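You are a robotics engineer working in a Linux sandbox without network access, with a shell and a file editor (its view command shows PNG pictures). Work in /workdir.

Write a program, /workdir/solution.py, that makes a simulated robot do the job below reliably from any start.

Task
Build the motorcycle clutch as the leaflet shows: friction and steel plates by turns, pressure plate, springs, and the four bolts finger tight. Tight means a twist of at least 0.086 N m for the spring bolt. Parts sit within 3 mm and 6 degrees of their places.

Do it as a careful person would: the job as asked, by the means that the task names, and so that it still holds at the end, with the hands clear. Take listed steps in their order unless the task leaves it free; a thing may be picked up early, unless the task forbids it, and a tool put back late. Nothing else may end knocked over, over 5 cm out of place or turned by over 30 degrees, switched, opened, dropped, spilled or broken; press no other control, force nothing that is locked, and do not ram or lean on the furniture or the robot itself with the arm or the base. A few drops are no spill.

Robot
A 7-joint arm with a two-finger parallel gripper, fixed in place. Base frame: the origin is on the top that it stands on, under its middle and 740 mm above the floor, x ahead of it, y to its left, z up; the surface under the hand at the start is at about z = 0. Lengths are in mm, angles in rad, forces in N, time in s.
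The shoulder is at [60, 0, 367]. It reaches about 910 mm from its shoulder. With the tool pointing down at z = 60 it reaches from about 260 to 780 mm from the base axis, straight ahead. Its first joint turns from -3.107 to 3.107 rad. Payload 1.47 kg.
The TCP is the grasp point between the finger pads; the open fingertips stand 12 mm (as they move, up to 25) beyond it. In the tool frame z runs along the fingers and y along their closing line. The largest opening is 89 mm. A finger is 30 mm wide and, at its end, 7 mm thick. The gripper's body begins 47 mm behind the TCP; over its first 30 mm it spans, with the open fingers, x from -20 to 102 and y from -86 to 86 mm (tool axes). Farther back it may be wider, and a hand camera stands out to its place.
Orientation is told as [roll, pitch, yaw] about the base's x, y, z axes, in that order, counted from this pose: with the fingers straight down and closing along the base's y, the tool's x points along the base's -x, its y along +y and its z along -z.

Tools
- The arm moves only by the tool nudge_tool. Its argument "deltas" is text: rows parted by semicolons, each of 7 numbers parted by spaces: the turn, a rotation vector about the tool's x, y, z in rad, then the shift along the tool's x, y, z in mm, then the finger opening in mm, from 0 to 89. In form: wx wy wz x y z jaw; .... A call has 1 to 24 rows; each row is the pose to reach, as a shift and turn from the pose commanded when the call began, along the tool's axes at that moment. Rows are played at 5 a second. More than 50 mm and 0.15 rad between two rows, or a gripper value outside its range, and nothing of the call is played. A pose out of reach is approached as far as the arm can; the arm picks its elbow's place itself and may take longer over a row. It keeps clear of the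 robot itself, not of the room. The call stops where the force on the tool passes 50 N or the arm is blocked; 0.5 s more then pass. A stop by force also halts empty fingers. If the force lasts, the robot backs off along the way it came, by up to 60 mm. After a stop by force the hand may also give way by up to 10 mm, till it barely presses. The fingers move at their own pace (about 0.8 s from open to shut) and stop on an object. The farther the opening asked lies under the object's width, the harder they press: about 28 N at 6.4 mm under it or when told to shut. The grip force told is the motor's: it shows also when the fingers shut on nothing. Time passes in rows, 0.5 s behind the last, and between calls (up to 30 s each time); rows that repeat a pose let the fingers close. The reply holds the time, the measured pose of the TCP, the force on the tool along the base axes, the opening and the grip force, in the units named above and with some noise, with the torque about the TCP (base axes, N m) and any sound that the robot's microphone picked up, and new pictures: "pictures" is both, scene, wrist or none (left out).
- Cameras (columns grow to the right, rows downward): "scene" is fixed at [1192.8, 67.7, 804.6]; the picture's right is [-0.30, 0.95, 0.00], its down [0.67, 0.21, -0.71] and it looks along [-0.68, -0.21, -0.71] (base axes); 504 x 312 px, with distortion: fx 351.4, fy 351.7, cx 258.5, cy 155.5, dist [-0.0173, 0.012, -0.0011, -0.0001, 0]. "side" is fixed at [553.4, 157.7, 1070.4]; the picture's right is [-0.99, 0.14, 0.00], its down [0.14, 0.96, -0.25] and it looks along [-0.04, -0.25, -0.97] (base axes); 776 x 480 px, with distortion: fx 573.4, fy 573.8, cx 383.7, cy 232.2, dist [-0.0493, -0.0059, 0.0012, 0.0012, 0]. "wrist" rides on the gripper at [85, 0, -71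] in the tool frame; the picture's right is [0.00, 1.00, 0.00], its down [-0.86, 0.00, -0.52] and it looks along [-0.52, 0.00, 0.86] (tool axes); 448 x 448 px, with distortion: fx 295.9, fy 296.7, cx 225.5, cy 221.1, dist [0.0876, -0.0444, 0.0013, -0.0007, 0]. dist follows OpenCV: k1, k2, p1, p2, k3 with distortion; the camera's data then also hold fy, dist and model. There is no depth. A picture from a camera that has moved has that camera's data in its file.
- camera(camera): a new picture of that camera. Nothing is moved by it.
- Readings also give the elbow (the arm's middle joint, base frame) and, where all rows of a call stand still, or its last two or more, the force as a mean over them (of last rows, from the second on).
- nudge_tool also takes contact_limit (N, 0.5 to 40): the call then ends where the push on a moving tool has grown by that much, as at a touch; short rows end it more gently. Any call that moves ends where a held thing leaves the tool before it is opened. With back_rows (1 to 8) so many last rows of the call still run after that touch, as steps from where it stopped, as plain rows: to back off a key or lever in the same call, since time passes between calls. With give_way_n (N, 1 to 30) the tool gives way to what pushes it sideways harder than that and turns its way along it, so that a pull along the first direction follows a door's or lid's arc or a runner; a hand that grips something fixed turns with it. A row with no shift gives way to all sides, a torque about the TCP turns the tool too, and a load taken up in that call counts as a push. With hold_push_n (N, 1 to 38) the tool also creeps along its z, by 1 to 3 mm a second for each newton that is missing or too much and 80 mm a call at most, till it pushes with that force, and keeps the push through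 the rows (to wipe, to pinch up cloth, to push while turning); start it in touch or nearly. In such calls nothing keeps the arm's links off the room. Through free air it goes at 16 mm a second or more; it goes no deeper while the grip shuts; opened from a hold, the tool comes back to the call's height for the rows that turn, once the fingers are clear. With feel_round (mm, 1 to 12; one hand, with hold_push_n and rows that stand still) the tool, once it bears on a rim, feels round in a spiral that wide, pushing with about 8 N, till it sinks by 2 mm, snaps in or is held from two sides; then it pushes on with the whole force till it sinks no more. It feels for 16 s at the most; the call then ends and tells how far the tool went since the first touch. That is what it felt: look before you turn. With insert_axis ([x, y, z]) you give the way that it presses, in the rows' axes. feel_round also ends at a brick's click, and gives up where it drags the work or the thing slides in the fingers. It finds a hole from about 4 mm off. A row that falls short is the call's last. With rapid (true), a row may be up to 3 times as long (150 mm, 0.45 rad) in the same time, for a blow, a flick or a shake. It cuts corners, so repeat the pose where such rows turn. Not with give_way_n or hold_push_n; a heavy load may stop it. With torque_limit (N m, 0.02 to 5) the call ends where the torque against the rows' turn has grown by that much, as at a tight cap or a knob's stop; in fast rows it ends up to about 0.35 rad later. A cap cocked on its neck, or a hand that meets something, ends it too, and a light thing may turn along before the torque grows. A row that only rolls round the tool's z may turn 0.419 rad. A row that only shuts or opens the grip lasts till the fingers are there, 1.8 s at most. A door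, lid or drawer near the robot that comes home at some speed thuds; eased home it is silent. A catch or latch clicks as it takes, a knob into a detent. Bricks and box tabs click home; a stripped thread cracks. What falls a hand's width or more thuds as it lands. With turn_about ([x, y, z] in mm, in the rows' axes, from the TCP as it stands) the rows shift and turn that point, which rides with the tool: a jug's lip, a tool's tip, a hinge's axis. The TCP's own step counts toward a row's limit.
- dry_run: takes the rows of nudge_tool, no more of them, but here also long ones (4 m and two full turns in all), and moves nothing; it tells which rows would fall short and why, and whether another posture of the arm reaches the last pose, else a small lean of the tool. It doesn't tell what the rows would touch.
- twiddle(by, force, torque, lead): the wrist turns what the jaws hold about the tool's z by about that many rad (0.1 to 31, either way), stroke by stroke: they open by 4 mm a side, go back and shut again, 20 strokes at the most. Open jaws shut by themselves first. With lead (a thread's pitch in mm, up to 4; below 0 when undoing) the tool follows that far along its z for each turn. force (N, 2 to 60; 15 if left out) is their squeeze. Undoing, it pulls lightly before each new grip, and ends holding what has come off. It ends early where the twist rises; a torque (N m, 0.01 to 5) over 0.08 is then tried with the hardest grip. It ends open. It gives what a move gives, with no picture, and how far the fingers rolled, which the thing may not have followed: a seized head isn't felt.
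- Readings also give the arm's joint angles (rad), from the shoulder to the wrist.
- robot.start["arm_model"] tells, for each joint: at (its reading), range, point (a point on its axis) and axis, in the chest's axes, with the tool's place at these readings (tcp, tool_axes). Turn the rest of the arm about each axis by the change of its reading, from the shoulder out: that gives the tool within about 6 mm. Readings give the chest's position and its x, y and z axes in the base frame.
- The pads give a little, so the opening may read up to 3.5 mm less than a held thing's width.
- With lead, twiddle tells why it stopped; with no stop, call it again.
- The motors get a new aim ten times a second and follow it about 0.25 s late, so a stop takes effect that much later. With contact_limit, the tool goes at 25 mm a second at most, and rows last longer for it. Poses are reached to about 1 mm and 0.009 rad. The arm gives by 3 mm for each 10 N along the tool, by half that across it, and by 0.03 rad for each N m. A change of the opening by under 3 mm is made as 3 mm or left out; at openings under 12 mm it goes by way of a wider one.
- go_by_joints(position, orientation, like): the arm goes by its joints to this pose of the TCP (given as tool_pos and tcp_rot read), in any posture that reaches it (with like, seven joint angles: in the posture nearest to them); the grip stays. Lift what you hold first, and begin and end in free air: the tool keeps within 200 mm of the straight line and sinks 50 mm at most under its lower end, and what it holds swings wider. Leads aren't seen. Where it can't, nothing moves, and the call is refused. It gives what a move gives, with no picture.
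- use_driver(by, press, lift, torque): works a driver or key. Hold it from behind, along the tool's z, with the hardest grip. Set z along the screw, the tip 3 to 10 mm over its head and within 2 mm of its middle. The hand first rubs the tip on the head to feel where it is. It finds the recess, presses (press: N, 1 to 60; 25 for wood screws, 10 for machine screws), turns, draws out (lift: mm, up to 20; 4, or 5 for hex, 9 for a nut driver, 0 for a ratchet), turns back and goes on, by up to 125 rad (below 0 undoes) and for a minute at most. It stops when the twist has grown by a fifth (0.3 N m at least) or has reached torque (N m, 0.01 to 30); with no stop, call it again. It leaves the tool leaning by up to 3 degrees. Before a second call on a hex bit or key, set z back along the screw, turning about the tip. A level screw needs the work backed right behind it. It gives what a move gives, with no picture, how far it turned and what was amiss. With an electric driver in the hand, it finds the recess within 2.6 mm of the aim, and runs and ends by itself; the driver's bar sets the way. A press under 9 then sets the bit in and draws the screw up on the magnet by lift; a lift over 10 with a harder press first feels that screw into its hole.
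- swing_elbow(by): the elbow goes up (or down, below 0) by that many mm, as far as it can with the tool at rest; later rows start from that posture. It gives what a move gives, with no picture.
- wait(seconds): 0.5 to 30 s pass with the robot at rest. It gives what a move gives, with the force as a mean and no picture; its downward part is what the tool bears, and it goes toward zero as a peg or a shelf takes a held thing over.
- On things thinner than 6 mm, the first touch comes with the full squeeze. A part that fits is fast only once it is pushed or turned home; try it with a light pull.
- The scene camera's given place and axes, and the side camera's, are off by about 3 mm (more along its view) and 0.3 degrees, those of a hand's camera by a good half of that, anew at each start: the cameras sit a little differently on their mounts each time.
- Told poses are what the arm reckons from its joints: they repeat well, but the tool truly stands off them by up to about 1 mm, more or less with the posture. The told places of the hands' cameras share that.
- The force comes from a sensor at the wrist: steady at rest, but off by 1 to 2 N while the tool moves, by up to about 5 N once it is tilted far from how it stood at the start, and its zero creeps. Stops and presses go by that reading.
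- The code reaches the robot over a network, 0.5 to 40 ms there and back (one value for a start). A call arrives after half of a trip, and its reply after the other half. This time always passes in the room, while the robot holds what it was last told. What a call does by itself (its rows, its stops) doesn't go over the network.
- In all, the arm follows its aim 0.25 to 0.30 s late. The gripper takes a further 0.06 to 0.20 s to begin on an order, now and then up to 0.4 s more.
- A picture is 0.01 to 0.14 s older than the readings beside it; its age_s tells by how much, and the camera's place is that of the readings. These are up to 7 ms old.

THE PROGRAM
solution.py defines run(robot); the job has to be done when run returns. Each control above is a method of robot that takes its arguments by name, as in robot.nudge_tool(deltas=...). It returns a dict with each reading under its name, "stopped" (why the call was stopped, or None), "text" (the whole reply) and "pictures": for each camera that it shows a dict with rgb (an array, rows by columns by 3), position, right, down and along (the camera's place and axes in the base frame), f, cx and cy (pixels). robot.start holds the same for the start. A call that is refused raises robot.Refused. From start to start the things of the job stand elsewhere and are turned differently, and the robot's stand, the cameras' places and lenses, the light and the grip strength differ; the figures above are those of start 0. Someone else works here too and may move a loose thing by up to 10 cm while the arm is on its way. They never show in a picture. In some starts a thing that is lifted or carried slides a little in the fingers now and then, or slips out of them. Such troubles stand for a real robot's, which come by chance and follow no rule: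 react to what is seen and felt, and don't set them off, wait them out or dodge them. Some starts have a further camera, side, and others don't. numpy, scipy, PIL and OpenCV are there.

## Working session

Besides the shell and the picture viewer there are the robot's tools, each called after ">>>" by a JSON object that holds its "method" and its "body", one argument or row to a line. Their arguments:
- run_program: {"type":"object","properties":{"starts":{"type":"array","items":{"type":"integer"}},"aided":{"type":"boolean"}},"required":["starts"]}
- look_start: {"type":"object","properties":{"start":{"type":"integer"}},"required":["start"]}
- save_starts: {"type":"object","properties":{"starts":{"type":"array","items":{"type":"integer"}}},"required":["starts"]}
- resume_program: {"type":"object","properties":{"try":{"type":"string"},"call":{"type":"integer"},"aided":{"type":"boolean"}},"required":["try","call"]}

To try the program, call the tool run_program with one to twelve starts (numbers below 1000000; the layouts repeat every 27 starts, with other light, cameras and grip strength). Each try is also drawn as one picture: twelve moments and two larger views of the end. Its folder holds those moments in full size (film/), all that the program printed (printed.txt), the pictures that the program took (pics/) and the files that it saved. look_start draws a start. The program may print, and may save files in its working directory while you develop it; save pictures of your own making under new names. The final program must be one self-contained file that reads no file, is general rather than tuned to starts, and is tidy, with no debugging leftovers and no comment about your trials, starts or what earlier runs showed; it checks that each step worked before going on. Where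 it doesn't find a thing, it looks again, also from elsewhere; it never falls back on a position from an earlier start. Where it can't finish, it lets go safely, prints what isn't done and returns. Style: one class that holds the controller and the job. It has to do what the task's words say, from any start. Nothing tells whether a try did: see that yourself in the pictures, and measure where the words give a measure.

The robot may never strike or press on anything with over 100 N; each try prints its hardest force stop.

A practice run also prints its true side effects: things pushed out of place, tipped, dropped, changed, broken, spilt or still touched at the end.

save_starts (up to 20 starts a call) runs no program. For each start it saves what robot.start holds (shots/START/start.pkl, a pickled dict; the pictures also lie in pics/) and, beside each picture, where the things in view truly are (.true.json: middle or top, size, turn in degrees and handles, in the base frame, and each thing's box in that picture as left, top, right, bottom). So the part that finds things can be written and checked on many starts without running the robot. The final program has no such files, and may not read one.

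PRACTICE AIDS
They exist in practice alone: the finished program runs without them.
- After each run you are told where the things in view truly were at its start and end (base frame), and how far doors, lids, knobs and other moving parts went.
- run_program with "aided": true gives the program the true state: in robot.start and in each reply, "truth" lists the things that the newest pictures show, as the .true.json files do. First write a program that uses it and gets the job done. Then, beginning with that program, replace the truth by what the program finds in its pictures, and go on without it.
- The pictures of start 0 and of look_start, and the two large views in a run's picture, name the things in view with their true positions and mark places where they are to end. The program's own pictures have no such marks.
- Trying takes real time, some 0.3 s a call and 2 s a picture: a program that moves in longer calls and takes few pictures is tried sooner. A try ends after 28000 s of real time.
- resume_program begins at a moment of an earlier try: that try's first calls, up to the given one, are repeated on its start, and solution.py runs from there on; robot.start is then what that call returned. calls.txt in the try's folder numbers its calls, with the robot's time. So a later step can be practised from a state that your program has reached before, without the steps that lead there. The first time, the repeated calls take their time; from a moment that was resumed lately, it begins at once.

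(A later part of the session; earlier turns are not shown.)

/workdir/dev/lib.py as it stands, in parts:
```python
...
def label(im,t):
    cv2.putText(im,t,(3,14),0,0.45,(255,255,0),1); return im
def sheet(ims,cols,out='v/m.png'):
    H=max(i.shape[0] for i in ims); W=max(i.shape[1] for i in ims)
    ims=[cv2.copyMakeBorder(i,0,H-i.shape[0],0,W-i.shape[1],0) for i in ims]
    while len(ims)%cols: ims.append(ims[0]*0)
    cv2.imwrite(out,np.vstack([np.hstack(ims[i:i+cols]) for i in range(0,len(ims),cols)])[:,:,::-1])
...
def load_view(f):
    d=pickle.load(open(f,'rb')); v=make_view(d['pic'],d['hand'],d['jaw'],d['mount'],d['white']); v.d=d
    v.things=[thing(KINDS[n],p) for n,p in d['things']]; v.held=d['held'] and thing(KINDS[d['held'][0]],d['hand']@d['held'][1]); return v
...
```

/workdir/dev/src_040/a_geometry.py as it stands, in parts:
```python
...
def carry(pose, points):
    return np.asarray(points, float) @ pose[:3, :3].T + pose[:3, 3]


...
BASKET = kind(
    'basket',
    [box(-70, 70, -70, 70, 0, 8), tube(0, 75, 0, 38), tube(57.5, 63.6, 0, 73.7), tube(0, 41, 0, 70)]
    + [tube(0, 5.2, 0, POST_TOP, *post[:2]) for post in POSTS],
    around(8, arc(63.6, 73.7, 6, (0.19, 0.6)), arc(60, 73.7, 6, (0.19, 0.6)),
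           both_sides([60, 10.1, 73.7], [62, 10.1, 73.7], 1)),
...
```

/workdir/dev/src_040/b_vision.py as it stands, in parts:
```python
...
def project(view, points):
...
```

>>> {"method": "run_program", "body": {
  "starts": [76,77,75,101,103,104,109,112,107,86,91,92],
  "aided": true
}}

```text
start 76: the program ran to its end; ended at 1674 s after 779 calls; force stops 0; side effects: none; picture: runs/040_start76/film.png
truly, at the start (base frame, mm): friction plate middle [695.0, 157.0, 18.0], turned 180.0 degrees; steel plate middle [320.0, 160.0, 17.0], turned 175.0 degrees; friction plate middle [695.0, -3.0, 18.0], turned 180.0 degrees; steel plate middle [325.0, -3.0, 17.0], turned 180.0 degrees; friction plate middle [850.0, 157.0, 18.0], turned 180.0 degrees; steel plate middle [170.0, 157.0, 17.0], turned 180.0 degrees; friction plate middle [850.0, -3.0, 18.0], turned 180.0 degrees; pressure plate middle [192.0, 5.0, 18.0], turned -177.0 degrees; clutch spring middle [586.0, 142.0, 17.0], turned 7.0 degrees; clutch spring middle [538.0, 116.0, 8.0], turned 4.0 degrees; clutch spring middle [464.0, 107.0, 8.0], turned 4.0 degrees; clutch spring middle [413.0, 110.0, 11.0], turned -65.0 degrees; spring bolt middle [662.0, 248.0, 11.0], turned 61.0 degrees; spring bolt middle [520.0, 249.0, 9.0], turned -92.0 degrees; spring bolt middle [485.0, 209.0, 14.0], turned 180.0 degrees; spring bolt middle [416.0, 255.0, 11.0], turned 119.0 degrees
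truly, at the end (base frame, mm): friction plate middle [510.0, 17.0, 51.0], turned 90.0 degrees; steel plate middle [510.0, 18.0, 53.0], turned 90.0 degrees; friction plate middle [510.0, 17.0, 55.0], turned 91.0 degrees; steel plate middle [510.0, 17.0, 58.0], turned 90.0 degrees; friction plate middle [510.0, 17.0, 65.0], turned 90.0 degrees; steel plate middle [510.0, 16.0, 62.0], turned 90.0 degrees; friction plate middle [510.0, 17.0, 60.0], turned 90.0 degrees; pressure plate middle [510.0, 17.0, 78.0], turned 180.0 degrees; clutch spring middle [530.0, 35.0, 86.0], turned -34.0 degrees; clutch spring middle [529.0, -2.0, 86.0], turned 127.0 degrees; clutch spring middle [492.0, 36.0, 86.0], turned 153.0 degrees; clutch spring middle [491.0, -3.0, 86.0], turned -99.0 degrees; spring bolt middle [529.0, 36.0, 97.0], turned 52.0 degrees; spring bolt middle [529.0, -2.0, 97.0], turned -76.0 degrees; spring bolt middle [491.0, -2.0, 97.0], turned 178.0 degrees; spring bolt middle [491.0, 36.0, 97.0], turned 124.0 degrees
The clutch is built.
fitted 16 real 1746

start 77: the program ran to its end; ended at 1588 s after 744 calls; force stops 0; side effects: none; picture: runs/040_start77/film.png
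truly, at the start (base frame, mm): friction plate middle [695.0, 257.0, 18.0], turned 180.0 degrees; steel plate middle [310.0, 264.0, 17.0], turned -179.0 degrees; friction plate middle [695.0, 97.0, 18.0], turned 180.0 degrees; steel plate middle [325.0, 97.0, 17.0], turned 180.0 degrees; friction plate middle [850.0, 257.0, 18.0], turned 180.0 degrees; steel plate middle [173.0, 240.0, 17.0], turned 178.0 degrees; friction plate middle [850.0, 97.0, 18.0], turned 180.0 degrees; pressure plate middle [193.0, 90.0, 18.0], turned -177.0 degrees; clutch spring middle [603.0, 247.0, 17.0], turned -138.0 degrees; clutch spring middle [540.0, 240.0, 17.0], turned 116.0 degrees; clutch spring middle [464.0, 201.0, 11.0], turned -72.0 degrees; clutch spring middle [449.0, 260.0, 17.0], turned -171.0 degrees; spring bolt middle [585.0, 309.0, 14.0], turned 180.0 degrees; spring bolt middle [572.0, 354.0, 11.0], turned -42.0 degrees; spring bolt middle [454.0, 347.0, 11.0], turned 131.0 degrees; spring bolt middle [412.0, 350.0, 9.0], turned -82.0 degrees
truly, at the end (base frame, mm): friction plate middle [510.0, 117.0, 51.0], turned 90.0 degrees; steel plate middle [510.0, 117.0, 53.0], turned 90.0 degrees; friction plate middle [510.0, 116.0, 55.0], turned 90.0 degrees; steel plate middle [510.0, 117.0, 58.0], turned 90.0 degrees; friction plate middle [510.0, 117.0, 65.0], turned 90.0 degrees; steel plate middle [510.0, 117.0, 62.0], turned 179.0 degrees; friction plate middle [510.0, 118.0, 60.0], turned 90.0 degrees; pressure plate middle [510.0, 117.0, 78.0], turned 180.0 degrees; clutch spring middle [529.0, 136.0, 86.0], turned -90.0 degrees; clutch spring middle [492.0, 98.0, 86.0], turned 85.0 degrees; clutch spring middle [530.0, 98.0, 86.0], turned -169.0 degrees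; clutch spring middle [491.0, 135.0, 86.0], turned -166.0 degrees; spring bolt middle [491.0, 98.0, 97.0], turned -149.0 degrees; spring bolt middle [529.0, 98.0, 97.0], turned -64.0 degrees; spring bolt middle [529.0, 136.0, 97.0], turned 37.0 degrees; spring bolt middle [491.0, 136.0, 97.0], turned -18.0 degrees
Setback: the friction plate slipped out of the fingers.
The clutch is built.
fitted 16 real 1494

start 75: the program ran to its end; ended at 1621 s after 759 calls; force stops 0; side effects: none; picture: runs/040_start75/film.png
truly, at the start (base frame, mm): friction plate middle [695.0, 257.0, 18.0], turned 180.0 degrees; steel plate middle [315.0, 261.0, 17.0], turned 177.0 degrees; friction plate middle [695.0, 97.0, 18.0], turned 180.0 degrees; steel plate middle [317.0, 98.0, 17.0], turned -176.0 degrees; friction plate middle [850.0, 257.0, 18.0], turned 180.0 degrees; steel plate middle [170.0, 257.0, 17.0], turned 180.0 degrees; friction plate middle [850.0, 97.0, 18.0], turned 180.0 degrees; pressure plate middle [184.0, 121.0, 18.0], turned 179.0 degrees; clutch spring middle [607.0, 213.0, 11.0], turned 75.0 degrees; clutch spring middle [558.0, 257.0, 17.0], turned -173.0 degrees; clutch spring middle [512.0, 225.0, 11.0], turned -94.0 degrees; clutch spring middle [445.0, 250.0, 17.0], turned -172.0 degrees; spring bolt middle [585.0, 309.0, 14.0], turned 180.0 degrees; spring bolt middle [535.0, 309.0, 14.0], turned 180.0 degrees; spring bolt middle [510.0, 346.0, 11.0], turned 112.0 degrees; spring bolt middle [423.0, 351.0, 11.0], turned 127.0 degrees
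truly, at the end (base frame, mm): friction plate middle [510.0, 117.0, 51.0], turned 90.0 degrees; steel plate middle [510.0, 117.0, 53.0], turned 90.0 degrees; friction plate middle [510.0, 116.0, 55.0], turned 90.0 degrees; steel plate middle [510.0, 117.0, 58.0], turned 89.0 degrees; friction plate middle [510.0, 117.0, 65.0], turned 90.0 degrees; friction plate middle [510.0, 117.0, 60.0], turned 90.0 degrees; pressure plate middle [510.0, 117.0, 78.0], turned -180.0 degrees; clutch spring middle [491.0, 136.0, 86.0], turned 78.0 degrees; clutch spring middle [491.0, 98.0, 86.0], turned 168.0 degrees; clutch spring middle [529.0, 98.0, 86.0], turned -130.0 degrees; clutch spring middle [529.0, 136.0, 86.0], turned 169.0 degrees; spring bolt middle [491.0, 98.0, 97.0], turned -81.0 degrees; spring bolt middle [529.0, 98.0, 97.0], turned -135.0 degrees; spring bolt middle [529.0, 136.0, 97.0], turned 58.0 degrees; spring bolt middle [491.0, 136.0, 97.0], turned -166.0 degrees; leaflet middle [464.0, -181.0, 133.0], turned -172.0 degrees
Setback: the bolt slipped out of the fingers.
The clutch is built.
fitted 16 real 1534

start 101: the program ran to its end; ended at 1619 s after 746 calls; force stops 0; side effects: none; picture: runs/040_start101/film.png
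truly, at the start (base frame, mm): friction plate middle [708.0, -133.0, 18.0], turned 135.0 degrees; steel plate middle [438.0, 137.0, 17.0], turned 137.0 degrees; friction plate middle [595.0, -246.0, 18.0], turned 135.0 degrees; steel plate middle [316.0, 33.0, 17.0], turned 129.0 degrees; friction plate middle [818.0, -243.0, 18.0], turned 135.0 degrees; steel plate middle [342.0, 232.0, 17.0], turned 135.0 degrees; friction plate middle [705.0, -356.0, 18.0], turned 135.0 degrees; pressure plate middle [228.0, 133.0, 18.0], turned 134.0 degrees; clutch spring middle [615.0, -37.0, 17.0], turned 128.0 degrees; clutch spring middle [589.0, -64.0, 11.0], turned 160.0 degrees; clutch spring middle [546.0, 17.0, 17.0], turned 131.0 degrees; clutch spring middle [502.0, 57.0, 17.0], turned 144.0 degrees; spring bolt middle [713.0, -6.0, 9.0], turned -49.0 degrees; spring bolt middle [600.0, 4.0, 17.0], turned -113.0 degrees; spring bolt middle [610.0, 83.0, 11.0], turned 71.0 degrees; spring bolt middle [510.0, 190.0, 11.0], turned -26.0 degrees
truly, at the end (base frame, mm): friction plate middle [478.0, -102.0, 51.0], turned 45.0 degrees; steel plate middle [479.0, -101.0, 53.0], turned 45.0 degrees; friction plate middle [479.0, -101.0, 55.0], turned 45.0 degrees; steel plate middle [479.0, -101.0, 58.0], turned 45.0 degrees; friction plate middle [479.0, -102.0, 65.0], turned 45.0 degrees; steel plate middle [479.0, -101.0, 62.0], turned 45.0 degrees; friction plate middle [479.0, -101.0, 60.0], turned 45.0 degrees; pressure plate middle [479.0, -101.0, 78.0], turned 45.0 degrees; clutch spring middle [478.0, -74.0, 86.0], turned 137.0 degrees; clutch spring middle [478.0, -128.0, 86.0], turned 130.0 degrees; clutch spring middle [452.0, -101.0, 86.0], turned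 116.0 degrees; clutch spring middle [506.0, -101.0, 86.0], turned 116.0 degrees; spring bolt middle [479.0, -74.0, 97.0], turned -169.0 degrees; spring bolt middle [452.0, -101.0, 97.0], turned -18.0 degrees; spring bolt middle [479.0, -128.0, 97.0], turned 143.0 degrees; spring bolt middle [506.0, -101.0, 97.0], turned -36.0 degrees
Setback: the bolt has to be taken anew.
The clutch is built.
fitted 16 real 1595

start 103: the program ran to its end; ended at 1654 s after 791 calls; force stops 0; side effects: none; picture: runs/040_start103/film.png
truly, at the start (base frame, mm): friction plate middle [695.0, 157.0, 18.0], turned 180.0 degrees; steel plate middle [320.0, 160.0, 17.0], turned 175.0 degrees; friction plate middle [695.0, -3.0, 18.0], turned 180.0 degrees; steel plate middle [325.0, -3.0, 17.0], turned 180.0 degrees; friction plate middle [850.0, 157.0, 18.0], turned 180.0 degrees; steel plate middle [170.0, 157.0, 17.0], turned 180.0 degrees; friction plate middle [850.0, -3.0, 18.0], turned 180.0 degrees; pressure plate middle [192.0, 5.0, 18.0], turned -177.0 degrees; clutch spring middle [586.0, 142.0, 17.0], turned 7.0 degrees; clutch spring middle [538.0, 116.0, 8.0], turned 4.0 degrees; clutch spring middle [464.0, 107.0, 8.0], turned 4.0 degrees; clutch spring middle [413.0, 110.0, 11.0], turned -65.0 degrees; spring bolt middle [662.0, 248.0, 11.0], turned 61.0 degrees; spring bolt middle [520.0, 249.0, 9.0], turned -92.0 degrees; spring bolt middle [485.0, 209.0, 14.0], turned 180.0 degrees; spring bolt middle [416.0, 255.0, 11.0], turned 119.0 degrees
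truly, at the end (base frame, mm): friction plate middle [510.0, 17.0, 51.0], turned 90.0 degrees; steel plate middle [510.0, 17.0, 53.0], turned 90.0 degrees; friction plate middle [511.0, 17.0, 55.0], turned 90.0 degrees; steel plate middle [510.0, 16.0, 58.0], turned 90.0 degrees; friction plate middle [510.0, 17.0, 65.0], turned 90.0 degrees; steel plate middle [510.0, 16.0, 62.0], turned 90.0 degrees; friction plate middle [510.0, 18.0, 60.0], turned 90.0 degrees; pressure plate middle [510.0, 17.0, 78.0], turned 180.0 degrees; clutch spring middle [492.0, -2.0, 86.0], turned -71.0 degrees; clutch spring middle [529.0, -2.0, 86.0], turned 126.0 degrees; clutch spring middle [491.0, 35.0, 86.0], turned 172.0 degrees; clutch spring middle [529.0, 37.0, 86.0], turned -74.0 degrees; spring bolt middle [529.0, 36.0, 97.0], turned 34.0 degrees; spring bolt middle [491.0, 36.0, 97.0], turned -11.0 degrees; spring bolt middle [491.0, -2.0, 97.0], turned -161.0 degrees; spring bolt middle [529.0, -2.0, 97.0], turned 101.0 degrees
The clutch is built.
fitted 16 real 1691

start 104: the program ran to its end; ended at 1706 s after 770 calls; force stops 0; side effects: none; picture: runs/040_start104/film.png
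truly, at the start (base frame, mm): friction plate middle [695.0, 257.0, 18.0], turned 180.0 degrees; steel plate middle [310.0, 264.0, 17.0], turned -179.0 degrees; friction plate middle [695.0, 97.0, 18.0], turned 180.0 degrees; steel plate middle [325.0, 97.0, 17.0], turned 180.0 degrees; friction plate middle [850.0, 257.0, 18.0], turned 180.0 degrees; steel plate middle [173.0, 240.0, 17.0], turned 178.0 degrees; friction plate middle [850.0, 97.0, 18.0], turned 180.0 degrees; pressure plate middle [193.0, 90.0, 18.0], turned -177.0 degrees; clutch spring middle [603.0, 247.0, 17.0], turned -138.0 degrees; clutch spring middle [540.0, 240.0, 17.0], turned 116.0 degrees; clutch spring middle [464.0, 201.0, 11.0], turned -72.0 degrees; clutch spring middle [449.0, 260.0, 17.0], turned -171.0 degrees; spring bolt middle [585.0, 309.0, 14.0], turned 180.0 degrees; spring bolt middle [572.0, 354.0, 11.0], turned -42.0 degrees; spring bolt middle [454.0, 347.0, 11.0], turned 131.0 degrees; spring bolt middle [412.0, 350.0, 9.0], turned -82.0 degrees
truly, at the end (base frame, mm): friction plate middle [511.0, 117.0, 51.0], turned 90.0 degrees; steel plate middle [510.0, 116.0, 53.0], turned 91.0 degrees; friction plate middle [511.0, 116.0, 55.0], turned 90.0 degrees; steel plate middle [510.0, 116.0, 58.0], turned 90.0 degrees; friction plate middle [510.0, 117.0, 65.0], turned 90.0 degrees; steel plate middle [511.0, 117.0, 62.0], turned 180.0 degrees; friction plate middle [511.0, 117.0, 60.0], turned 90.0 degrees; pressure plate middle [510.0, 117.0, 78.0], turned -180.0 degrees; clutch spring middle [529.0, 136.0, 86.0], turned -82.0 degrees; clutch spring middle [529.0, 97.0, 86.0], turned 48.0 degrees; clutch spring middle [491.0, 135.0, 86.0], turned -174.0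 degrees; clutch spring middle [491.0, 97.0, 86.0], turned -153.0 degrees; spring bolt middle [491.0, 98.0, 97.0], turned -139.0 degrees; spring bolt middle [529.0, 98.0, 97.0], turned -51.0 degrees; spring bolt middle [529.0, 136.0, 97.0], turned 67.0 degrees; spring bolt middle [491.0, 136.0, 97.0], turned 4.0 degrees
Setback: the steel plate is not in its seat.
Setback: there is no way to reach the steel plate.
Setback: there is no way to reach the steel plate.
Setback: there is no way to reach the steel plate.
The clutch is built.
fitted 16 real 1768

start 109: the program ran to its end; ended at 1657 s after 782 calls; force stops 0; side effects: none; picture: runs/040_start109/film.png
truly, at the start (base frame, mm): friction plate middle [246.0, -256.0, 18.0], turned -45.0 degrees; steel plate middle [508.0, -517.0, 17.0], turned -45.0 degrees; friction plate middle [359.0, -143.0, 18.0], turned -45.0 degrees; steel plate middle [610.0, -423.0, 17.0], turned -45.0 degrees; friction plate middle [137.0, -146.0, 18.0], turned -45.0 degrees; steel plate middle [611.0, -623.0, 17.0], turned -47.0 degrees; friction plate middle [250.0, -33.0, 18.0], turned -45.0 degrees; pressure plate middle [707.0, -524.0, 18.0], turned -38.0 degrees; clutch spring middle [370.0, -304.0, 11.0], turned 145.0 degrees; clutch spring middle [332.0, -347.0, 17.0], turned -61.0 degrees; clutch spring middle [469.0, -408.0, 11.0], turned -74.0 degrees; clutch spring middle [401.0, -445.0, 17.0], turned 82.0 degrees; spring bolt middle [287.0, -370.0, 14.0], turned -45.0 degrees; spring bolt middle [285.0, -426.0, 9.0], turned -133.0 degrees; spring bolt middle [328.0, -474.0, 11.0], turned -97.0 degrees; spring bolt middle [390.0, -515.0, 11.0], turned 161.0 degrees
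truly, at the end (base frame, mm): friction plate middle [477.0, -288.0, 51.0], turned -45.0 degrees; steel plate middle [476.0, -288.0, 53.0], turned 45.0 degrees; friction plate middle [476.0, -288.0, 55.0], turned 45.0 degrees; steel plate middle [476.0, -288.0, 58.0], turned -44.0 degrees; friction plate middle [476.0, -287.0, 65.0], turned 45.0 degrees; steel plate middle [475.0, -288.0, 62.0], turned 0.0 degrees; friction plate middle [476.0, -287.0, 60.0], turned 45.0 degrees; pressure plate middle [476.0, -287.0, 78.0], turned -45.0 degrees; clutch spring middle [502.0, -287.0, 86.0], turned 149.0 degrees; clutch spring middle [449.0, -288.0, 86.0], turned -43.0 degrees; clutch spring middle [475.0, -261.0, 86.0], turned -68.0 degrees; clutch spring middle [476.0, -314.0, 86.0], turned 114.0 degrees; spring bolt middle [503.0, -288.0, 97.0], turned 54.0 degrees; spring bolt middle [476.0, -261.0, 97.0], turned 19.0 degrees; spring bolt middle [449.0, -288.0, 97.0], turned -1.0 degrees; spring bolt middle [476.0, -315.0, 97.0], turned -103.0 degrees
Setback: the friction plate slipped out of the fingers.
Setback: the friction plate slipped out of the fingers.
Setback: the steel plate slipped out of the fingers.
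The clutch is built.
fitted 16 real 1558

start 112: the program ran to its end; ended at 2406 s after 751 calls; force stops 0; side effects: none; picture: runs/040_start112/film.png
truly, at the start (base frame, mm): friction plate middle [695.0, 257.0, 18.0], turned 180.0 degrees; steel plate middle [319.0, 265.0, 17.0], turned 179.0 degrees; friction plate middle [695.0, 97.0, 18.0], turned 180.0 degrees; steel plate middle [325.0, 97.0, 17.0], turned 180.0 degrees; friction plate middle [850.0, 257.0, 18.0], turned 180.0 degrees; steel plate middle [167.0, 258.0, 17.0], turned 179.0 degrees; friction plate middle [850.0, 97.0, 18.0], turned 180.0 degrees; pressure plate middle [193.0, 123.0, 18.0], turned 175.0 degrees; clutch spring middle [589.0, 208.0, 8.0], turned -22.0 degrees; clutch spring middle [513.0, 213.0, 8.0], turned -14.0 degrees; clutch spring middle [478.0, 200.0, 11.0], turned -89.0 degrees; clutch spring middle [424.0, 226.0, 8.0], turned -90.0 degrees; spring bolt middle [589.0, 287.0, 17.0], turned 79.0 degrees; spring bolt middle [599.0, 347.0, 11.0], turned 1.0 degrees; spring bolt middle [477.0, 351.0, 9.0], turned -92.0 degrees; spring bolt middle [420.0, 340.0, 11.0], turned -180.0 degrees
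truly, at the end (base frame, mm): friction plate middle [510.0, 117.0, 51.0], turned 90.0 degrees; steel plate middle [511.0, 117.0, 53.0], turned 90.0 degrees; friction plate middle [510.0, 117.0, 59.0], turned 89.0 degrees; steel plate middle [511.0, 117.0, 55.0], turned 89.0 degrees; friction plate middle [850.0, 257.0, 18.0], turned 180.0 degrees; steel plate middle [510.0, 116.0, 56.0], turned 90.0 degrees; friction plate middle [850.0, 97.0, 18.0], turned 180.0 degrees; pressure plate middle [193.0, 123.0, 18.0], turned 175.0 degrees; clutch spring middle [589.0, 208.0, 8.0], turned -22.0 degrees; clutch spring middle [513.0, 213.0, 8.0], turned -14.0 degrees; clutch spring middle [478.0, 200.0, 11.0], turned -89.0 degrees; clutch spring middle [424.0, 226.0, 8.0], turned -90.0 degrees; spring bolt middle [589.0, 287.0, 17.0], turned 79.0 degrees; spring bolt middle [599.0, 347.0, 11.0], turned 1.0 degrees; spring bolt middle [477.0, 351.0, 9.0], turned -92.0 degrees; spring bolt middle [420.0, 340.0, 11.0], turned -180.0 degrees
Setback: the steel plate is not in its seat.
Setback: the steel plate is not in its seat.
Setback: no steel plate is to be seen.
Setback: no steel plate is to be seen.
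Setback: no steel plate is to be seen.
Not fitted: steel plate, friction plate, steel plate, friction plate, pr
fitted 3 real 2724

start 107: the program ran to its end; ended at 1751 s after 897 calls; force stops 0; side effects: none; picture: runs/040_start107/film.png
truly, at the start (base frame, mm): friction plate middle [682.0, 257.0, 18.0], turned -177.0 degrees; steel plate middle [319.0, 254.0, 17.0], turned -175.0 degrees; friction plate middle [695.0, 97.0, 18.0], turned 180.0 degrees; steel plate middle [315.0, 103.0, 17.0], turned -179.0 degrees; friction plate middle [850.0, 257.0, 18.0], turned 180.0 degrees; steel plate middle [170.0, 257.0, 17.0], turned 180.0 degrees; friction plate middle [850.0, 97.0, 18.0], turned 180.0 degrees; pressure plate middle [176.0, 111.0, 18.0], turned 173.0 degrees; clutch spring middle [585.0, 261.0, 17.0], turned 180.0 degrees; clutch spring middle [545.0, 213.0, 8.0], turned -173.0 degrees; clutch spring middle [476.0, 275.0, 17.0], turned -158.0 degrees; clutch spring middle [435.0, 244.0, 17.0], turned 31.0 degrees; spring bolt middle [585.0, 309.0, 14.0], turned 180.0 degrees; spring bolt middle [535.0, 309.0, 14.0], turned 180.0 degrees; spring bolt middle [512.0, 357.0, 11.0], turned 67.0 degrees; spring bolt middle [403.0, 326.0, 11.0], turned -8.0 degrees
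truly, at the end (base frame, mm): friction plate middle [509.0, 117.0, 51.0], turned 90.0 degrees; steel plate middle [510.0, 117.0, 53.0], turned 90.0 degrees; friction plate middle [510.0, 116.0, 55.0], turned 90.0 degrees; steel plate middle [509.0, 117.0, 58.0], turned 90.0 degrees; friction plate middle [510.0, 117.0, 65.0], turned 90.0 degrees; steel plate middle [510.0, 116.0, 62.0], turned 89.0 degrees; friction plate middle [510.0, 117.0, 60.0], turned 90.0 degrees; pressure plate middle [510.0, 117.0, 78.0], turned -180.0 degrees; clutch spring middle [528.0, 136.0, 86.0], turned 175.0 degrees; clutch spring middle [490.0, 98.0, 86.0], turned 176.0 degrees; clutch spring middle [529.0, 98.0, 86.0], turned 114.0 degrees; clutch spring middle [491.0, 136.0, 86.0], turned -29.0 degrees; spring bolt middle [491.0, 98.0, 97.0], turned -92.0 degrees; spring bolt middle [529.0, 98.0, 97.0], turned -122.0 degrees; spring bolt middle [491.0, 136.0, 97.0], turned 109.0 degrees; spring bolt middle [529.0, 136.0, 97.0], turned 86.0 degrees
Setback: the bolt has to be taken anew.
Setback: the bolt has moved.
The clutch is built.
fitted 16 real 1722

start 86: the program ran to its end; ended at 545 s after 231 calls; force stops 0; side effects: none; picture: runs/040_start86/film.png
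truly, at the start (base frame, mm): friction plate middle [673.0, -239.0, 18.0], turned 135.0 degrees; steel plate middle [412.0, 23.0, 17.0], turned 135.0 degrees; friction plate middle [562.0, -351.0, 18.0], turned 135.0 degrees; steel plate middle [298.0, -91.0, 17.0], turned 135.0 degrees; friction plate middle [783.0, -349.0, 18.0], turned 135.0 degrees; steel plate middle [321.0, 123.0, 17.0], turned 136.0 degrees; friction plate middle [670.0, -462.0, 18.0], turned 135.0 degrees; pressure plate middle [202.0, 22.0, 18.0], turned 131.0 degrees; clutch spring middle [557.0, -177.0, 8.0], turned -47.0 degrees; clutch spring middle [550.0, -125.0, 17.0], turned 133.0 degrees; clutch spring middle [484.0, -72.0, 17.0], turned -68.0 degrees; clutch spring middle [504.0, -140.0, 11.0], turned -57.0 degrees; spring bolt middle [668.0, -93.0, 11.0], turned 112.0 degrees; spring bolt middle [597.0, -89.0, 14.0], turned 135.0 degrees; spring bolt middle [561.0, -54.0, 14.0], turned 135.0 degrees; spring bolt middle [557.0, -9.0, 11.0], turned -142.0 degrees
truly, at the end (base frame, mm): friction plate middle [444.0, -206.0, 51.0], turned 45.0 degrees; steel plate middle [443.0, -207.0, 53.0], turned 46.0 degrees; friction plate middle [444.0, -207.0, 55.0], turned 46.0 degrees; steel plate middle [443.0, -207.0, 58.0], turned 45.0 degrees; friction plate middle [783.0, -349.0, 18.0], turned 135.0 degrees; steel plate middle [321.0, 123.0, 17.0], turned 136.0 degrees; friction plate middle [670.0, -462.0, 18.0], turned 135.0 degrees; pressure plate middle [202.0, 22.0, 18.0], turned 131.0 degrees; clutch spring middle [557.0, -177.0, 8.0], turned -47.0 degrees; clutch spring middle [550.0, -125.0, 17.0], turned 133.0 degrees; clutch spring middle [484.0, -72.0, 17.0],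 turned -68.0 degrees; clutch spring middle [504.0, -140.0, 11.0], turned -57.0 degrees; spring bolt middle [668.0, -93.0, 11.0], turned 112.0 degrees; spring bolt middle [597.0, -89.0, 14.0], turned 135.0 degrees; spring bolt middle [561.0, -54.0, 14.0], turned 135.0 degrees; spring bolt middle [557.0, -9.0, 11.0], turned -142.0 degrees
Setback: the friction plate slipped out of the fingers.
Setback: the steel plate is not in its seat.
Setback: there is no way to reach the steel plate.
Setback: there is no way to reach the steel plate.
Setback: there is no way to reach the steel plate.
Setback: there is no way to reach the steel plate.
Setback: there is no way to reach the steel plate.
Setback: there is no way to reach the steel plate.
Setback: there is no way to reach the steel plate.
Setback: there is no way to reach the steel plate.
Setback: there is no way to reach the steel plate.
Setback: there is no way to reach the steel plate.
Setback: there is no way to reach the steel plate.
Not fitted: steel plate, friction plate, steel plate, friction plate, pr
fitted 3 real 889

start 91: the program ran to its end; ended at 10996 s after 3410 calls; force stops 0; side effects: none; picture: runs/040_start91/film.png
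truly, at the start (base frame, mm): friction plate middle [673.0, -239.0, 18.0], turned 135.0 degrees; steel plate middle [412.0, 23.0, 17.0], turned 135.0 degrees; friction plate middle [560.0, -352.0, 18.0], turned 135.0 degrees; steel plate middle [292.0, -84.0, 17.0], turned 131.0 degrees; friction plate middle [783.0, -349.0, 18.0], turned 135.0 degrees; steel plate middle [302.0, 132.0, 17.0], turned 135.0 degrees; friction plate middle [670.0, -462.0, 18.0], turned 135.0 degrees; pressure plate middle [216.0, 30.0, 18.0], turned 137.0 degrees; clutch spring middle [568.0, -195.0, 8.0], turned -32.0 degrees; clutch spring middle [558.0, -96.0, 17.0], turned -104.0 degrees; clutch spring middle [521.0, -158.0, 11.0], turned -143.0 degrees; clutch spring middle [464.0, -88.0, 8.0], turned -48.0 degrees; spring bolt middle [666.0, -117.0, 11.0], turned 166.0 degrees; spring bolt middle [641.0, -90.0, 11.0], turned 149.0 degrees; spring bolt middle [590.0, -6.0, 11.0], turned -66.0 degrees; spring bolt middle [526.0, -18.0, 14.0], turned 135.0 degrees
truly, at the end (base frame, mm): friction plate middle [444.0, -207.0, 51.0], turned 46.0 degrees; steel plate middle [443.0, -207.0, 53.0], turned 45.0 degrees; friction plate middle [443.0, -208.0, 55.0], turned 45.0 degrees; steel plate middle [443.0, -207.0, 58.0], turned 44.0 degrees; friction plate middle [444.0, -207.0, 65.0], turned 45.0 degrees; steel plate middle [443.0, -207.0, 62.0], turned 45.0 degrees; friction plate middle [444.0, -207.0, 60.0], turned 45.0 degrees; pressure plate middle [443.0, -207.0, 78.0], turned 135.0 degrees; clutch spring middle [443.0, -234.0, 86.0], turned 37.0 degrees; clutch spring middle [470.0, -208.0, 86.0], turned -122.0 degrees; clutch spring middle [443.0, -181.0, 86.0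], turned 154.0 degrees; clutch spring middle [416.0, -207.0, 86.0], turned 160.0 degrees; spring bolt middle [443.0, -180.0, 97.0], turned 45.0 degrees; spring bolt middle [349.0, -267.0, 10.0], turned 62.0 degrees; spring bolt middle [443.0, -234.0, 97.0], turned -64.0 degrees; spring bolt middle [416.0, -207.0, 97.0], turned -136.0 degrees
Setback: the bolt is not in its seat.
Setback: the bolt is not in its seat.
Setback: the fingers lost the bolt.
Setback: the bolt is not in its seat.
Setback: there is no way to take the bolt.
Setback: there is no way to take the bolt.
Setback: there is no way to take the bolt.
Setback: there is no way to take the bolt.
Setback: there is no way to take the bolt.
Setback: there is no way to take the bolt.
Setback: there is no way to take the bolt.
Setback: there is no way to take the bolt.
Setback: there is no way to take the bolt.
Setback: there is no way to take the bolt.
Setback: there is no way to take the bolt.
Setback: there is no way to take the bolt.
Not fitted: bolt
fitted 15 real 10916

start 92: the program ran to its end; ended at 2060 s after 712 calls; force stops 0; side effects: none; picture: runs/040_start92/film.png
truly, at the start (base frame, mm): friction plate middle [695.0, 257.0, 18.0], turned 180.0 degrees; steel plate middle [324.0, 241.0, 17.0], turned -180.0 degrees; friction plate middle [695.0, 97.0, 18.0], turned 180.0 degrees; steel plate middle [325.0, 97.0, 17.0], turned 180.0 degrees; friction plate middle [850.0, 257.0, 18.0], turned 180.0 degrees; steel plate middle [190.0, 260.0, 17.0], turned 179.0 degrees; friction plate middle [850.0, 97.0, 18.0], turned 180.0 degrees; pressure plate middle [190.0, 83.0, 18.0], turned -180.0 degrees; clutch spring middle [588.0, 215.0, 8.0], turned -173.0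 degrees; clutch spring middle [539.0, 226.0, 11.0], turned -134.0 degrees; clutch spring middle [498.0, 201.0, 11.0], turned 66.0 degrees; clutch spring middle [458.0, 210.0, 8.0], turned -1.0 degrees; spring bolt middle [652.0, 355.0, 11.0], turned 20.0 degrees; spring bolt middle [535.0, 309.0, 14.0], turned 180.0 degrees; spring bolt middle [485.0, 309.0, 14.0], turned 180.0 degrees; spring bolt middle [435.0, 309.0, 14.0], turned 180.0 degrees
truly, at the end (base frame, mm): friction plate middle [510.0, 117.0, 51.0], turned 90.0 degrees; steel plate middle [509.0, 116.0, 53.0], turned -180.0 degrees; friction plate middle [510.0, 116.0, 57.0], turned 90.0 degrees; steel plate middle [511.0, 117.0, 55.0], turned 91.0 degrees; friction plate middle [850.0, 257.0, 18.0], turned 180.0 degrees; steel plate middle [510.0, 117.0, 59.0], turned 91.0 degrees; friction plate middle [510.0, 117.0, 62.0], turned 89.0 degrees; pressure plate middle [190.0, 83.0, 18.0], turned -180.0 degrees; clutch spring middle [588.0, 215.0, 8.0], turned -173.0 degrees; clutch spring middle [539.0, 226.0, 11.0], turned -134.0 degrees; clutch spring middle [498.0, 201.0, 11.0], turned 66.0 degrees; clutch spring middle [458.0, 210.0, 8.0], turned -1.0 degrees; spring bolt middle [652.0, 355.0, 11.0], turned 20.0 degrees; spring bolt middle [535.0, 309.0, 14.0], turned 180.0 degrees; spring bolt middle [485.0, 309.0, 14.0], turned 180.0 degrees; spring bolt middle [435.0, 309.0, 14.0], turned 180.0 degrees
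Setback: the steel plate is not in its seat.
Setback: no steel plate is to be seen.
Setback: no steel plate is to be seen.
Setback: no steel plate is to be seen.
Not fitted: steel plate, friction plate, pressure plate, spring, spring,
fitted 5 real 2419
```

```bash
cd /workdir; for s in 92 112 86 104; do echo "--- $s"; dev/lg 040_start$s 215 | grep -B14 -A8 -m1 'not in its seat'; done
```

```text
--- 92
  52    90    measure_held fri<509.6 116.7 121.5|y-90 t0.1>q0.62 [fri<-0.2 51.8 20.4|y-90 t0.7>q0.62 21.20 v18 true-est [-0.6 -0.7 -2.5] tilt 0] 
  54    92    measure_held fri<510.2 117.0 104.1|y-90 t0.2>q0.62 [fri<-0.1 51.7 20.5|y-90 t0.7>q0.62 21.20 v19 true-est [-0.2  0.  -2.1] tilt 0] 
  63   102  place  [<510.7 167.7 133.1|y-180 t0.3> 0 [ 0.4  0.4 -0.   2.2  0.   0.6  0.4]] 
  67   107  sight_fitted fri<510.4 117.0 52.8|y0 t0.3>q0.57 v20 
  67   107  ===== steel plate 1
  69   110  inspect ste<325.1 240.8 19.4|y0 t0.3>q0.64  
  69   110  plan_grasp {cost=0.63 least=0.50 depth=4.00 width=17 opening=23 pose=<325.1 193.0 40.3|y-180 t0.3> touch=False total=3.89}  
  79   125  pick  [17.20 ste<-0.4 -47.7 21.1|y-180 t0.2>q0.00 [ 0.6  0.3  0.   2.7 -0.   0.1  0.6]] 
  80   126    measure_held ste<324.5 240.9 34.3|y0 t0.1>q0.65 [ste<-0.2 -48.0 21.4|y-180 t0.2>q0.65 17.20 v24 true-est [-0.5  0.1 -1.3] tilt 0] 
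  80   126    plan_release {cost=0.23 step=step seat=<0.0 0.0 53.3|y0 t0.0> pose=<510.3 68.6 75.2|y-180 t0.2> rise=35.70 total=6.22}  
  84   132    measure_held ste<512.0 113.9 116.4|y-0 t6.3>q0.61 [ste<0.5 -47.1 25.9|y-180 t6.6>q0.61 17.20 v25 true-est [-1.   1.1 -2.4] tilt 6] 
  86   134    measure_held ste<510.1 117.6 103.7|y0 t0.7>q0.63 [ste<-0.1 -47.8 26.2|y-180 t6.7>q0.63 17.20 v26 true-est [-0.1  0.4 -1.7] tilt 1] 
  94   142  place  [<509.1 64.7 142.2|y-180 t6.6> 0 [ 0.   0.3  0.1  2.3  0.2  0.6 -0. ]] 
 100   151  sight_fitted ste<509.8 116.8 56.5|y-1 t4.9>q0.36 v28 
 100   151  PRINT Setback: the steel plate is not in its seat.
 100   151  ===== steel plate 1
 104   158  inspect   
 165   396  search_for  [ste<190.5 259.8 20.1|y-1 t0.3>q0.55 ste<324.6 97.2 19.6|y-0 t0.2>q0.48] (129s)
 167   406  inspect ste<325.0 96.8 19.0|y-0 t0.0>q0.65  
 167   406  plan_grasp {cost=1.27 least=0.50 depth=4.00 width=17 opening=23 pose=<372.7 96.6 40.1|y-90 t0.0> touch=False total=4.53}  
 177   425  pick  [17.20 ste<-0.4 -47.7 21.3|y-90 t0.3>q0.00 [ 0.3  0.3  0.   2.7  0.   0.1 -1.3]] 
 178   426    measure_held ste<325.1 97.6 34.0|y0 t0.1>q0.60 [ste<-0.5 -48.2 21.4|y-90 t0.4>q0.60 17.20 v64 true-est [-0.1 -0.6 -1. ] tilt 0] 
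 178   426    plan_release {cost=0.24 step=step seat=<0.0 0.0 53.3|y-90 t0.0> pose=<510.4 68.3 75.0|y-180 t0.4> rise=26.70 total=3.89}  
--- 112
  52    90    measure_held fri<510.7 116.6 120.8|y-90 t0.0>q0.62 [fri<-2.8 51.2 20.8|y-88 t0.8>q0.62 21.20 v18 true-est [ 3.3 -0.6  3.2] tilt 0] 
  54    92    measure_held fri<509.8 117.4 104.5|y-90 t0.1>q0.61 [fri<-2.6 51.4 21.1|y-88 t0.7>q0.61 21.20 v19 true-est [ 3.2 -1.4  3.5] tilt 0] 
  59    99  place  [<511.1 168.6 133.9|y-178 t0.8> 0 [0.3 0.4 0.  2.2 0.  0.6 0.3]] 
  65   108  sight_fitted fri<510.2 116.2 53.8|y-14 t1.9>q0.39 v21 
  65   108  ===== steel plate 1
  67   112  inspect ste<319.2 261.9 13.0|y-1 t0.5>q0.58  
  67   112  plan_grasp {cost=0.66 least=0.50 depth=4.00 width=17 opening=23 pose=<271.6 262.8 34.3|y-91 t0.5> touch=False total=4.07}  
  77   128  pick  [16.80 ste<-0.4 47.7 20.8|y-90 t0.8>q0.00 [ 0.9  0.3  0.   2.7 -0.   0.1 -0.6]] 
  78   129    measure_held ste<315.7 261.4 29.4|y-1 t0.2>q0.53 [ste<-1.0 46.7 21.1|y-90 t0.8>q0.53 16.80 v25 true-est [1.3 3.6 3.6] tilt 0] 
  78   129    plan_release {cost=0.52 step=step seat=<0.0 0.0 53.3|y-90 t0.0> pose=<511.5 163.2 75.4|y-180 t0.8> rise=35.70 total=6.95}  
  82   134    measure_held ste<510.5 116.7 121.3|y-90 t0.2>q0.45 [ste<-0.7 46.8 20.6|y-90 t0.6>q0.45 16.80 v26 true-est [ 3.5 -0.7  2.7] tilt 0] 
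  84   137    measure_held ste<509.6 117.2 103.5|y-90 t0.2>q0.47 [ste<-0.3 47.0 20.5|y-90 t0.7>q0.47 16.80 v27 true-est [ 3.4 -1.2  3.5] tilt 0] 
  89   143  place  [<509.5 163.9 142.1|y-180 t0.3> 0 [0.3 0.3 0.  2.2 0.  0.6 0.3]] 
  95   152  sight_fitted ste<510.0 116.1 56.6|y4 t3.7>q0.36 v29 
  95   152  PRINT Setback: the steel plate is not in its seat.
  95   152  ===== steel plate 1
  99   162  inspect   
 159   405  search_for  [ste<170.8 259.1 14.7|y-1 t0.8>q0.54 ste<328.2 99.3 14.3|y0 t1.0>q0.47] (131s)
 161   416  inspect ste<327.2 98.4 12.9|y0 t0.6>q0.66  
 161   416  plan_grasp {cost=1.27 least=0.50 depth=4.00 width=17 opening=23 pose=<374.8 98.5 34.2|y-90 t0.6> touch=False total=4.54}  
 173   437  pick  [16.80 ste<0.3 -47.7 21.0|y-90 t0.5>q0.00 [ 0.3  0.3  0.   2.7  0.   0.1 -1.3]] 
 174   437    measure_held ste<323.5 92.0 29.9|y2 t0.2>q0.56 [ste<-1.1 -48.8 20.7|y-92 t0.7>q0.56 16.80 v65 true-est [1.5 4.  3.1] tilt 0] 
 174   437    plan_release {cost=0.26 step=step seat=<0.0 0.0 53.3|y-90 t0.0> pose=<509.8 67.9 74.6|y-182 t0.7> rise=26.70 total=3.52}  
--- 86
 140   214    measure_held fri<445.1 -208.2 120.4|y-90 t0.1>q0.64 [fri<1.2 -52.1 20.5|y-135 t0.8>q0.64 21.30 v38 true-est [-0.1  1.2 -0.4] tilt 0] 
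 142   216    measure_held fri<443.4 -208.1 103.6|y-90 t0.1>q0.64 [fri<0.7 -52.0 20.3|y-135 t0.8>q0.64 21.30 v39 true-est [-0.4  1.1 -1.6] tilt 0] 
 147   223  place  [<406.9 -245.1 132.5|y-225 t0.8> 0 [-0.6  0.2 -0.   2.4  0.   0.5  0.1]] 
 151   228  sight_fitted fri<443.5 -208.6 56.4|y-225 t0.4>q0.62 v40 
 151   228  ===== steel plate 3
 153   232  inspect ste<298.4 -91.7 18.9|y-0 t0.4>q0.66  
 153   232  plan_grasp {cost=1.22 least=0.50 depth=4.00 width=17 opening=23 pose=<332.2 -125.4 40.1|y-135 t0.4> touch=False total=4.50}  
 165   251  pick  [17.20 ste<0.9 -47.7 21.0|y-135 t0.3>q0.00 [-0.4  0.2 -0.   2.8 -0.   0.1 -1.2]] 
 166   252    measure_held ste<299.4 -91.6 33.6|y0 t0.1>q0.53 [ste<0.3 -47.1 21.4|y-135 t0.2>q0.53 17.20 v44 true-est [-0.4  0.6 -0.6] tilt 0] 
 166   252    plan_release {cost=0.28 step=step seat=<0.0 0.0 57.9|y-225 t0.0> pose=<410.2 -240.9 79.5|y-225 t0.2> rise=31.10 total=6.38}  
 170   257    measure_held ste<444.2 -207.0 119.5|y-90 t0.1>q0.58 [ste<1.0 -47.7 21.4|y-135 t0.4>q0.58 17.20 v45 true-est [-0.2  1.  -0.5] tilt 0] 
 172   259    measure_held ste<443.7 -208.0 103.0|y-90 t0.4>q0.58 [ste<1.0 -47.4 21.4|y-135 t0.4>q0.58 17.20 v46 true-est [ 0.3  1.  -1. ] tilt 0] 
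 181   269  place  [<409.4 -240.3 142.9|y-225 t0.5> 0 [-0.6  0.2 -0.1  2.4  0.   0.5  0.2]] 
 187   278  sight_fitted ste<443.4 -207.5 60.8|y-225 t4.2>q0.43 v48 
 187   278  PRINT Setback: the steel plate is not in its seat.
 187   278  ===== steel plate 3
 191   285  inspect ste<443.5 -207.6 58.9|y-225 t1.9>q0.43  
 191   285  plan_grasp   (9s)
 191   285  plan_grasp   (10s)
 191   285  coax RAISED Setback('there is no way to reach the steel plate')
 191   285  PRINT Setback: there is no way to reach the steel plate.
 191   285  ===== steel plate 3
 195   310  inspect ste<443.4 -207.7 58.1|y-225 t0.9>q0.44  
--- 104
 120   181    measure_held fri<511.6 116.7 121.0|y-90 t0.2>q0.65 [fri<1.0 -52.0 21.0|y-90 t0.8>q0.65 21.30 v32 true-est [-0.6  0.3 -1. ] tilt 0] 
 122   183    measure_held fri<510.4 117.6 103.6|y-90 t0.2>q0.66 [fri<0.5 -52.1 20.7|y-90 t0.7>q0.66 21.30 v33 true-est [-0.4  0.4 -0.6] tilt 0] 
 132   194  place  [<510.4 64.6 131.5|y-180 t0.8> 0 [ 0.2  0.3 -0.   2.3  0.   0.6  0.1]] 
 136   198  sight_fitted fri<511.5 116.1 56.7|y-0 t0.4>q0.59 v34 
 136   198  ===== steel plate 3
 138   202  inspect ste<325.9 96.5 18.7|y-0 t0.1>q0.65  
 138   202  plan_grasp {cost=1.27 least=0.50 depth=4.00 width=17 opening=23 pose=<373.6 96.5 39.7|y-90 t0.1> touch=False total=4.54}  
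 148   221  pick  [17.10 ste<0.4 -47.7 20.7|y-90 t0.2>q0.00 [ 0.3  0.3 -0.   2.7 -0.   0.1 -1.3]] 
 149   222    measure_held ste<325.4 97.1 33.6|y-0 t0.2>q0.56 [ste<0.1 -47.7 20.6|y-90 t0.1>q0.56 17.10 v38 true-est [-0.4 -0.1 -0.6] tilt 0] 
 149   222    plan_release {cost=0.23 step=step seat=<0.0 0.0 57.9|y-90 t0.0> pose=<510.4 69.1 78.7|y-180 t0.1> rise=31.10 total=6.90}  
 153   227    measure_held ste<510.9 116.6 120.0|y-90 t0.1>q0.55 [ste<0.6 -47.9 20.7|y-90 t0.3>q0.55 17.10 v39 true-est [-0.9  0.4 -1. ] tilt 0] 
 155   229    measure_held ste<510.7 117.3 103.3|y-90 t0.1>q0.58 [ste<0.7 -47.5 20.8|y-90 t0.1>q0.58 17.10 v40 true-est [-0.7  0.7 -1.3] tilt 0] 
 166   240  place  [<509.6 68.9 141.9|y-180 t0.1> 0 [ 0.2  0.3 -0.   2.3  0.   0.6  0.2]] 
 172   249  sight_fitted ste<510.3 116.7 60.6|y-0 t4.4>q0.43 v42 
 172   249  PRINT Setback: the steel plate is not in its seat.
 172   249  ===== steel plate 3
 176   256  inspect ste<510.7 116.0 59.0|y0 t1.2>q0.45  
 176   256  plan_grasp   (9s)
 176   256  plan_grasp   (10s)
 176   256  coax RAISED Setback('there is no way to reach the steel plate')
 176   256  PRINT Setback: there is no way to reach the steel plate.
 176   256  ===== steel plate 3
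 180   282  inspect ste<510.3 116.2 58.9|y1 t0.2>q0.43  
```

```bash
cd /workdir; for r in 038 039 040; do echo "== $r"; for d in runs/${r}_*; do echo -n "${d##*_}: "; grep "sight_fitted ste" $d/log.txt | sed 's/.*ste<[-0-9.]* [-0-9.]* //; s/|y[-0-9]* / /' | tr '\n' ';'; echo; done; done; diff dev/src_038/b_vision.py src/b_vision.py; diff dev/src_038/a_geometry.py src/a_geometry.py
```

```text
== 038
start60: 54.4 t0.8>q0.39 v27 ;59.4 t0.5>q0.47 v41 ;64.3 t0.8>q0.52 v60 ;
start61: 55.1 t0.5>q0.44 v27 ;59.1 t0.3>q0.43 v41 ;65.0 t0.7>q0.53 v55 ;
start63: 54.0 t0.7>q0.38 v27 ;58.0 t0.7>q0.50 v48 ;63.7 t0.5>q0.56 v68 ;
start64: 54.3 t0.7>q0.46 v27 ;59.5 t0.6>q0.49 v41 ;64.4 t0.6>q0.56 v55 ;
start65: 53.9 t0.5>q0.42 v27 ;59.3 t0.5>q0.46 v41 ;63.6 t0.5>q0.55 v55 ;
start66: 54.3 t0.6>q0.43 v28 ;59.6 t0.3>q0.48 v52 ;64.9 t0.6>q0.54 v66 ;
start67: 54.6 t0.7>q0.38 v27 ;58.6 t0.4>q0.46 v42 ;64.0 t0.2>q0.51 v56 ;
start68: 53.9 t0.6>q0.39 v27 ;59.0 t0.3>q0.45 v41 ;64.6 t0.7>q0.50 v55 ;
start69: 54.5 t0.7>q0.41 v27 ;58.6 t0.5>q0.48 v79 ;63.8 t0.3>q0.53 v123 ;
start70: 54.0 t0.5>q0.42 v27 ;58.6 t0.4>q0.45 v41 ;64.3 t0.2>q0.49 v55 ;
start71: 54.8 t0.4>q0.42 v27 ;59.7 t0.4>q0.42 v41 ;64.1 t0.6>q0.54 v55 ;
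start72: 53.9 t0.6>q0.45 v27 ;58.6 t0.7>q0.47 v41 ;64.4 t0.3>q0.52 v55 ;
== 039
start73: 55.2 t0.5>q0.40 v27 ;60.2 t0.3>q0.48 v41 ;65.4 t0.4>q0.54 v55 ;
start74: 54.2 t0.4>q0.41 v27 ;59.1 t0.3>q0.48 v41 ;63.9 t0.2>q0.51 v55 ;
start75: 54.9 t0.6>q0.40 v33 ;59.0 t0.6>q0.46 v47 ;64.2 t0.7>q0.51 v61 ;
start76: 54.2 t0.5>q0.48 v35 ;59.9 t0.9>q0.42 v49 ;62.3 t1.7>q0.47 v63 ;
start77: 54.3 t0.5>q0.44 v32 ;59.0 t0.3>q0.48 v58 ;64.4 t0.7>q0.53 v72 ;
start78: 55.0 t0.5>q0.44 v27 ;59.3 t0.3>q0.50 v41 ;65.1 t0.5>q0.49 v55 ;
start79: 54.5 t0.7>q0.41 v27 ;59.1 t0.8>q0.45 v41 ;63.5 t1.3>q0.49 v55 ;
start80: 54.6 t0.5>q0.36 v27 ;59.4 t0.4>q0.48 v41 ;64.7 t0.7>q0.53 v55 ;
start82: 53.8 t0.7>q0.44 v27 ;58.4 t0.8>q0.48 v42 ;63.6 t0.5>q0.53 v56 ;
start83: 53.6 t1.0>q0.42 v27 ;59.5 t0.6>q0.49 v41 ;64.2 t0.6>q0.52 v65 ;
start84: 54.3 t0.5>q0.38 v27 ;59.7 t0.5>q0.43 v41 ;65.4 t1.1>q0.49 v55 ;
start85: 54.9 t0.3>q0.40 v27 ;59.6 t0.5>q0.48 v41 ;66.0 t1.4>q0.46 v55 ;
== 040
start101: 54.0 t0.6>q0.39 v27 ;59.2 t0.3>q0.48 v41 ;63.7 t0.3>q0.50 v55 ;
start103: 54.7 t0.6>q0.38 v27 ;59.5 t0.4>q0.44 v41 ;62.8 t1.2>q0.48 v55 ;
start104: 54.0 t0.6>q0.39 v27 ;60.6 t4.4>q0.43 v42 ;58.9 t0.5>q0.47 v52 ;64.2 t0.4>q0.51 v66 ;
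start107: 54.4 t0.8>q0.36 v27 ;58.7 t0.4>q0.47 v42 ;65.5 t1.2>q0.50 v56 ;
start109: 54.0 t0.6>q0.43 v34 ;58.9 t0.5>q0.48 v49 ;64.2 t0.2>q0.49 v75 ;
start112: 56.6 t3.7>q0.36 v29 ;60.7 t2.4>q0.40 v69 ;55.8 t0.5>q0.45 v138 ;
start75: 53.4 t0.7>q0.39 v28 ;58.3 t1.8>q0.39 v42 ;63.5 t1.0>q0.52 v56 ;
start76: 54.4 t0.5>q0.37 v27 ;58.7 t0.6>q0.53 v42 ;62.2 t1.5>q0.47 v56 ;
start77: 54.4 t0.5>q0.42 v27 ;58.8 t0.6>q0.48 v42 ;64.0 t0.5>q0.51 v56 ;
start86: 54.1 t0.3>q0.35 v27 ;60.8 t4.2>q0.43 v48 ;
start91: 53.8 t1.1>q0.38 v27 ;60.0 t1.2>q0.45 v41 ;64.0 t0.1>q0.47 v55 ;
start92: 56.5 t4.9>q0.36 v28 ;56.2 t0.3>q0.41 v67 ;60.7 t0.5>q0.49 v112 ;
137a138
> BOLT_LEAN = 1.94  # a loose bolt lies on its flange and its head, with the thread pointing a little up
286c287
<               0.9 - angles[3], 3 * (angles[3] - 2.9)]
---
>               0.9 - angles[3], 3 * (angles[3] - 2.9), 2 * (-1.35 - angles[5])]
```

```bash
cd /workdir; cat dev/t17.py; python3 - <<'EOF'
exec(open('/workdir/dev/lib.py').read())
ims=[]
for s,ns in ((92,(27,28)),(112,(28,29)),(86,(47,48)),(104,(41,42))):
    for n in ns:
        v=load_view('runs/040_start%d/v%03d.pkl'%(s,n)); B=[t for t in v.things if t.kind is BASKET][0]
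        c=project(v,carry(B.pose,[0,0,60]))
        im=cv2.resize(v.d['pic']['rgb'],None,fx=2,fy=2,interpolation=cv2.INTER_CUBIC)
        ims.append(label(cv2.getRectSubPix(im,(460,460),tuple((c*2).tolist())),'%d v%d'%(s,n)))
sheet(ims,4)
EOF
```

```text
exec(open('/workdir/dev/lib.py').read())
import sys
ims=[]
for k in sys.argv[2:]:
    v=load_view(glob.glob('runs/%s*/v%03d.pkl'%(sys.argv[1],int(k)))[0])
    ps=[t for t in v.things if t.kind.edges is not None]+([v.held] if v.held else [])
    ims.append(label(draw(v,ps,sc=1.4),'%s %s'%(k,v.d['by'])))
sheet(ims,min(3,len(ims)))
```

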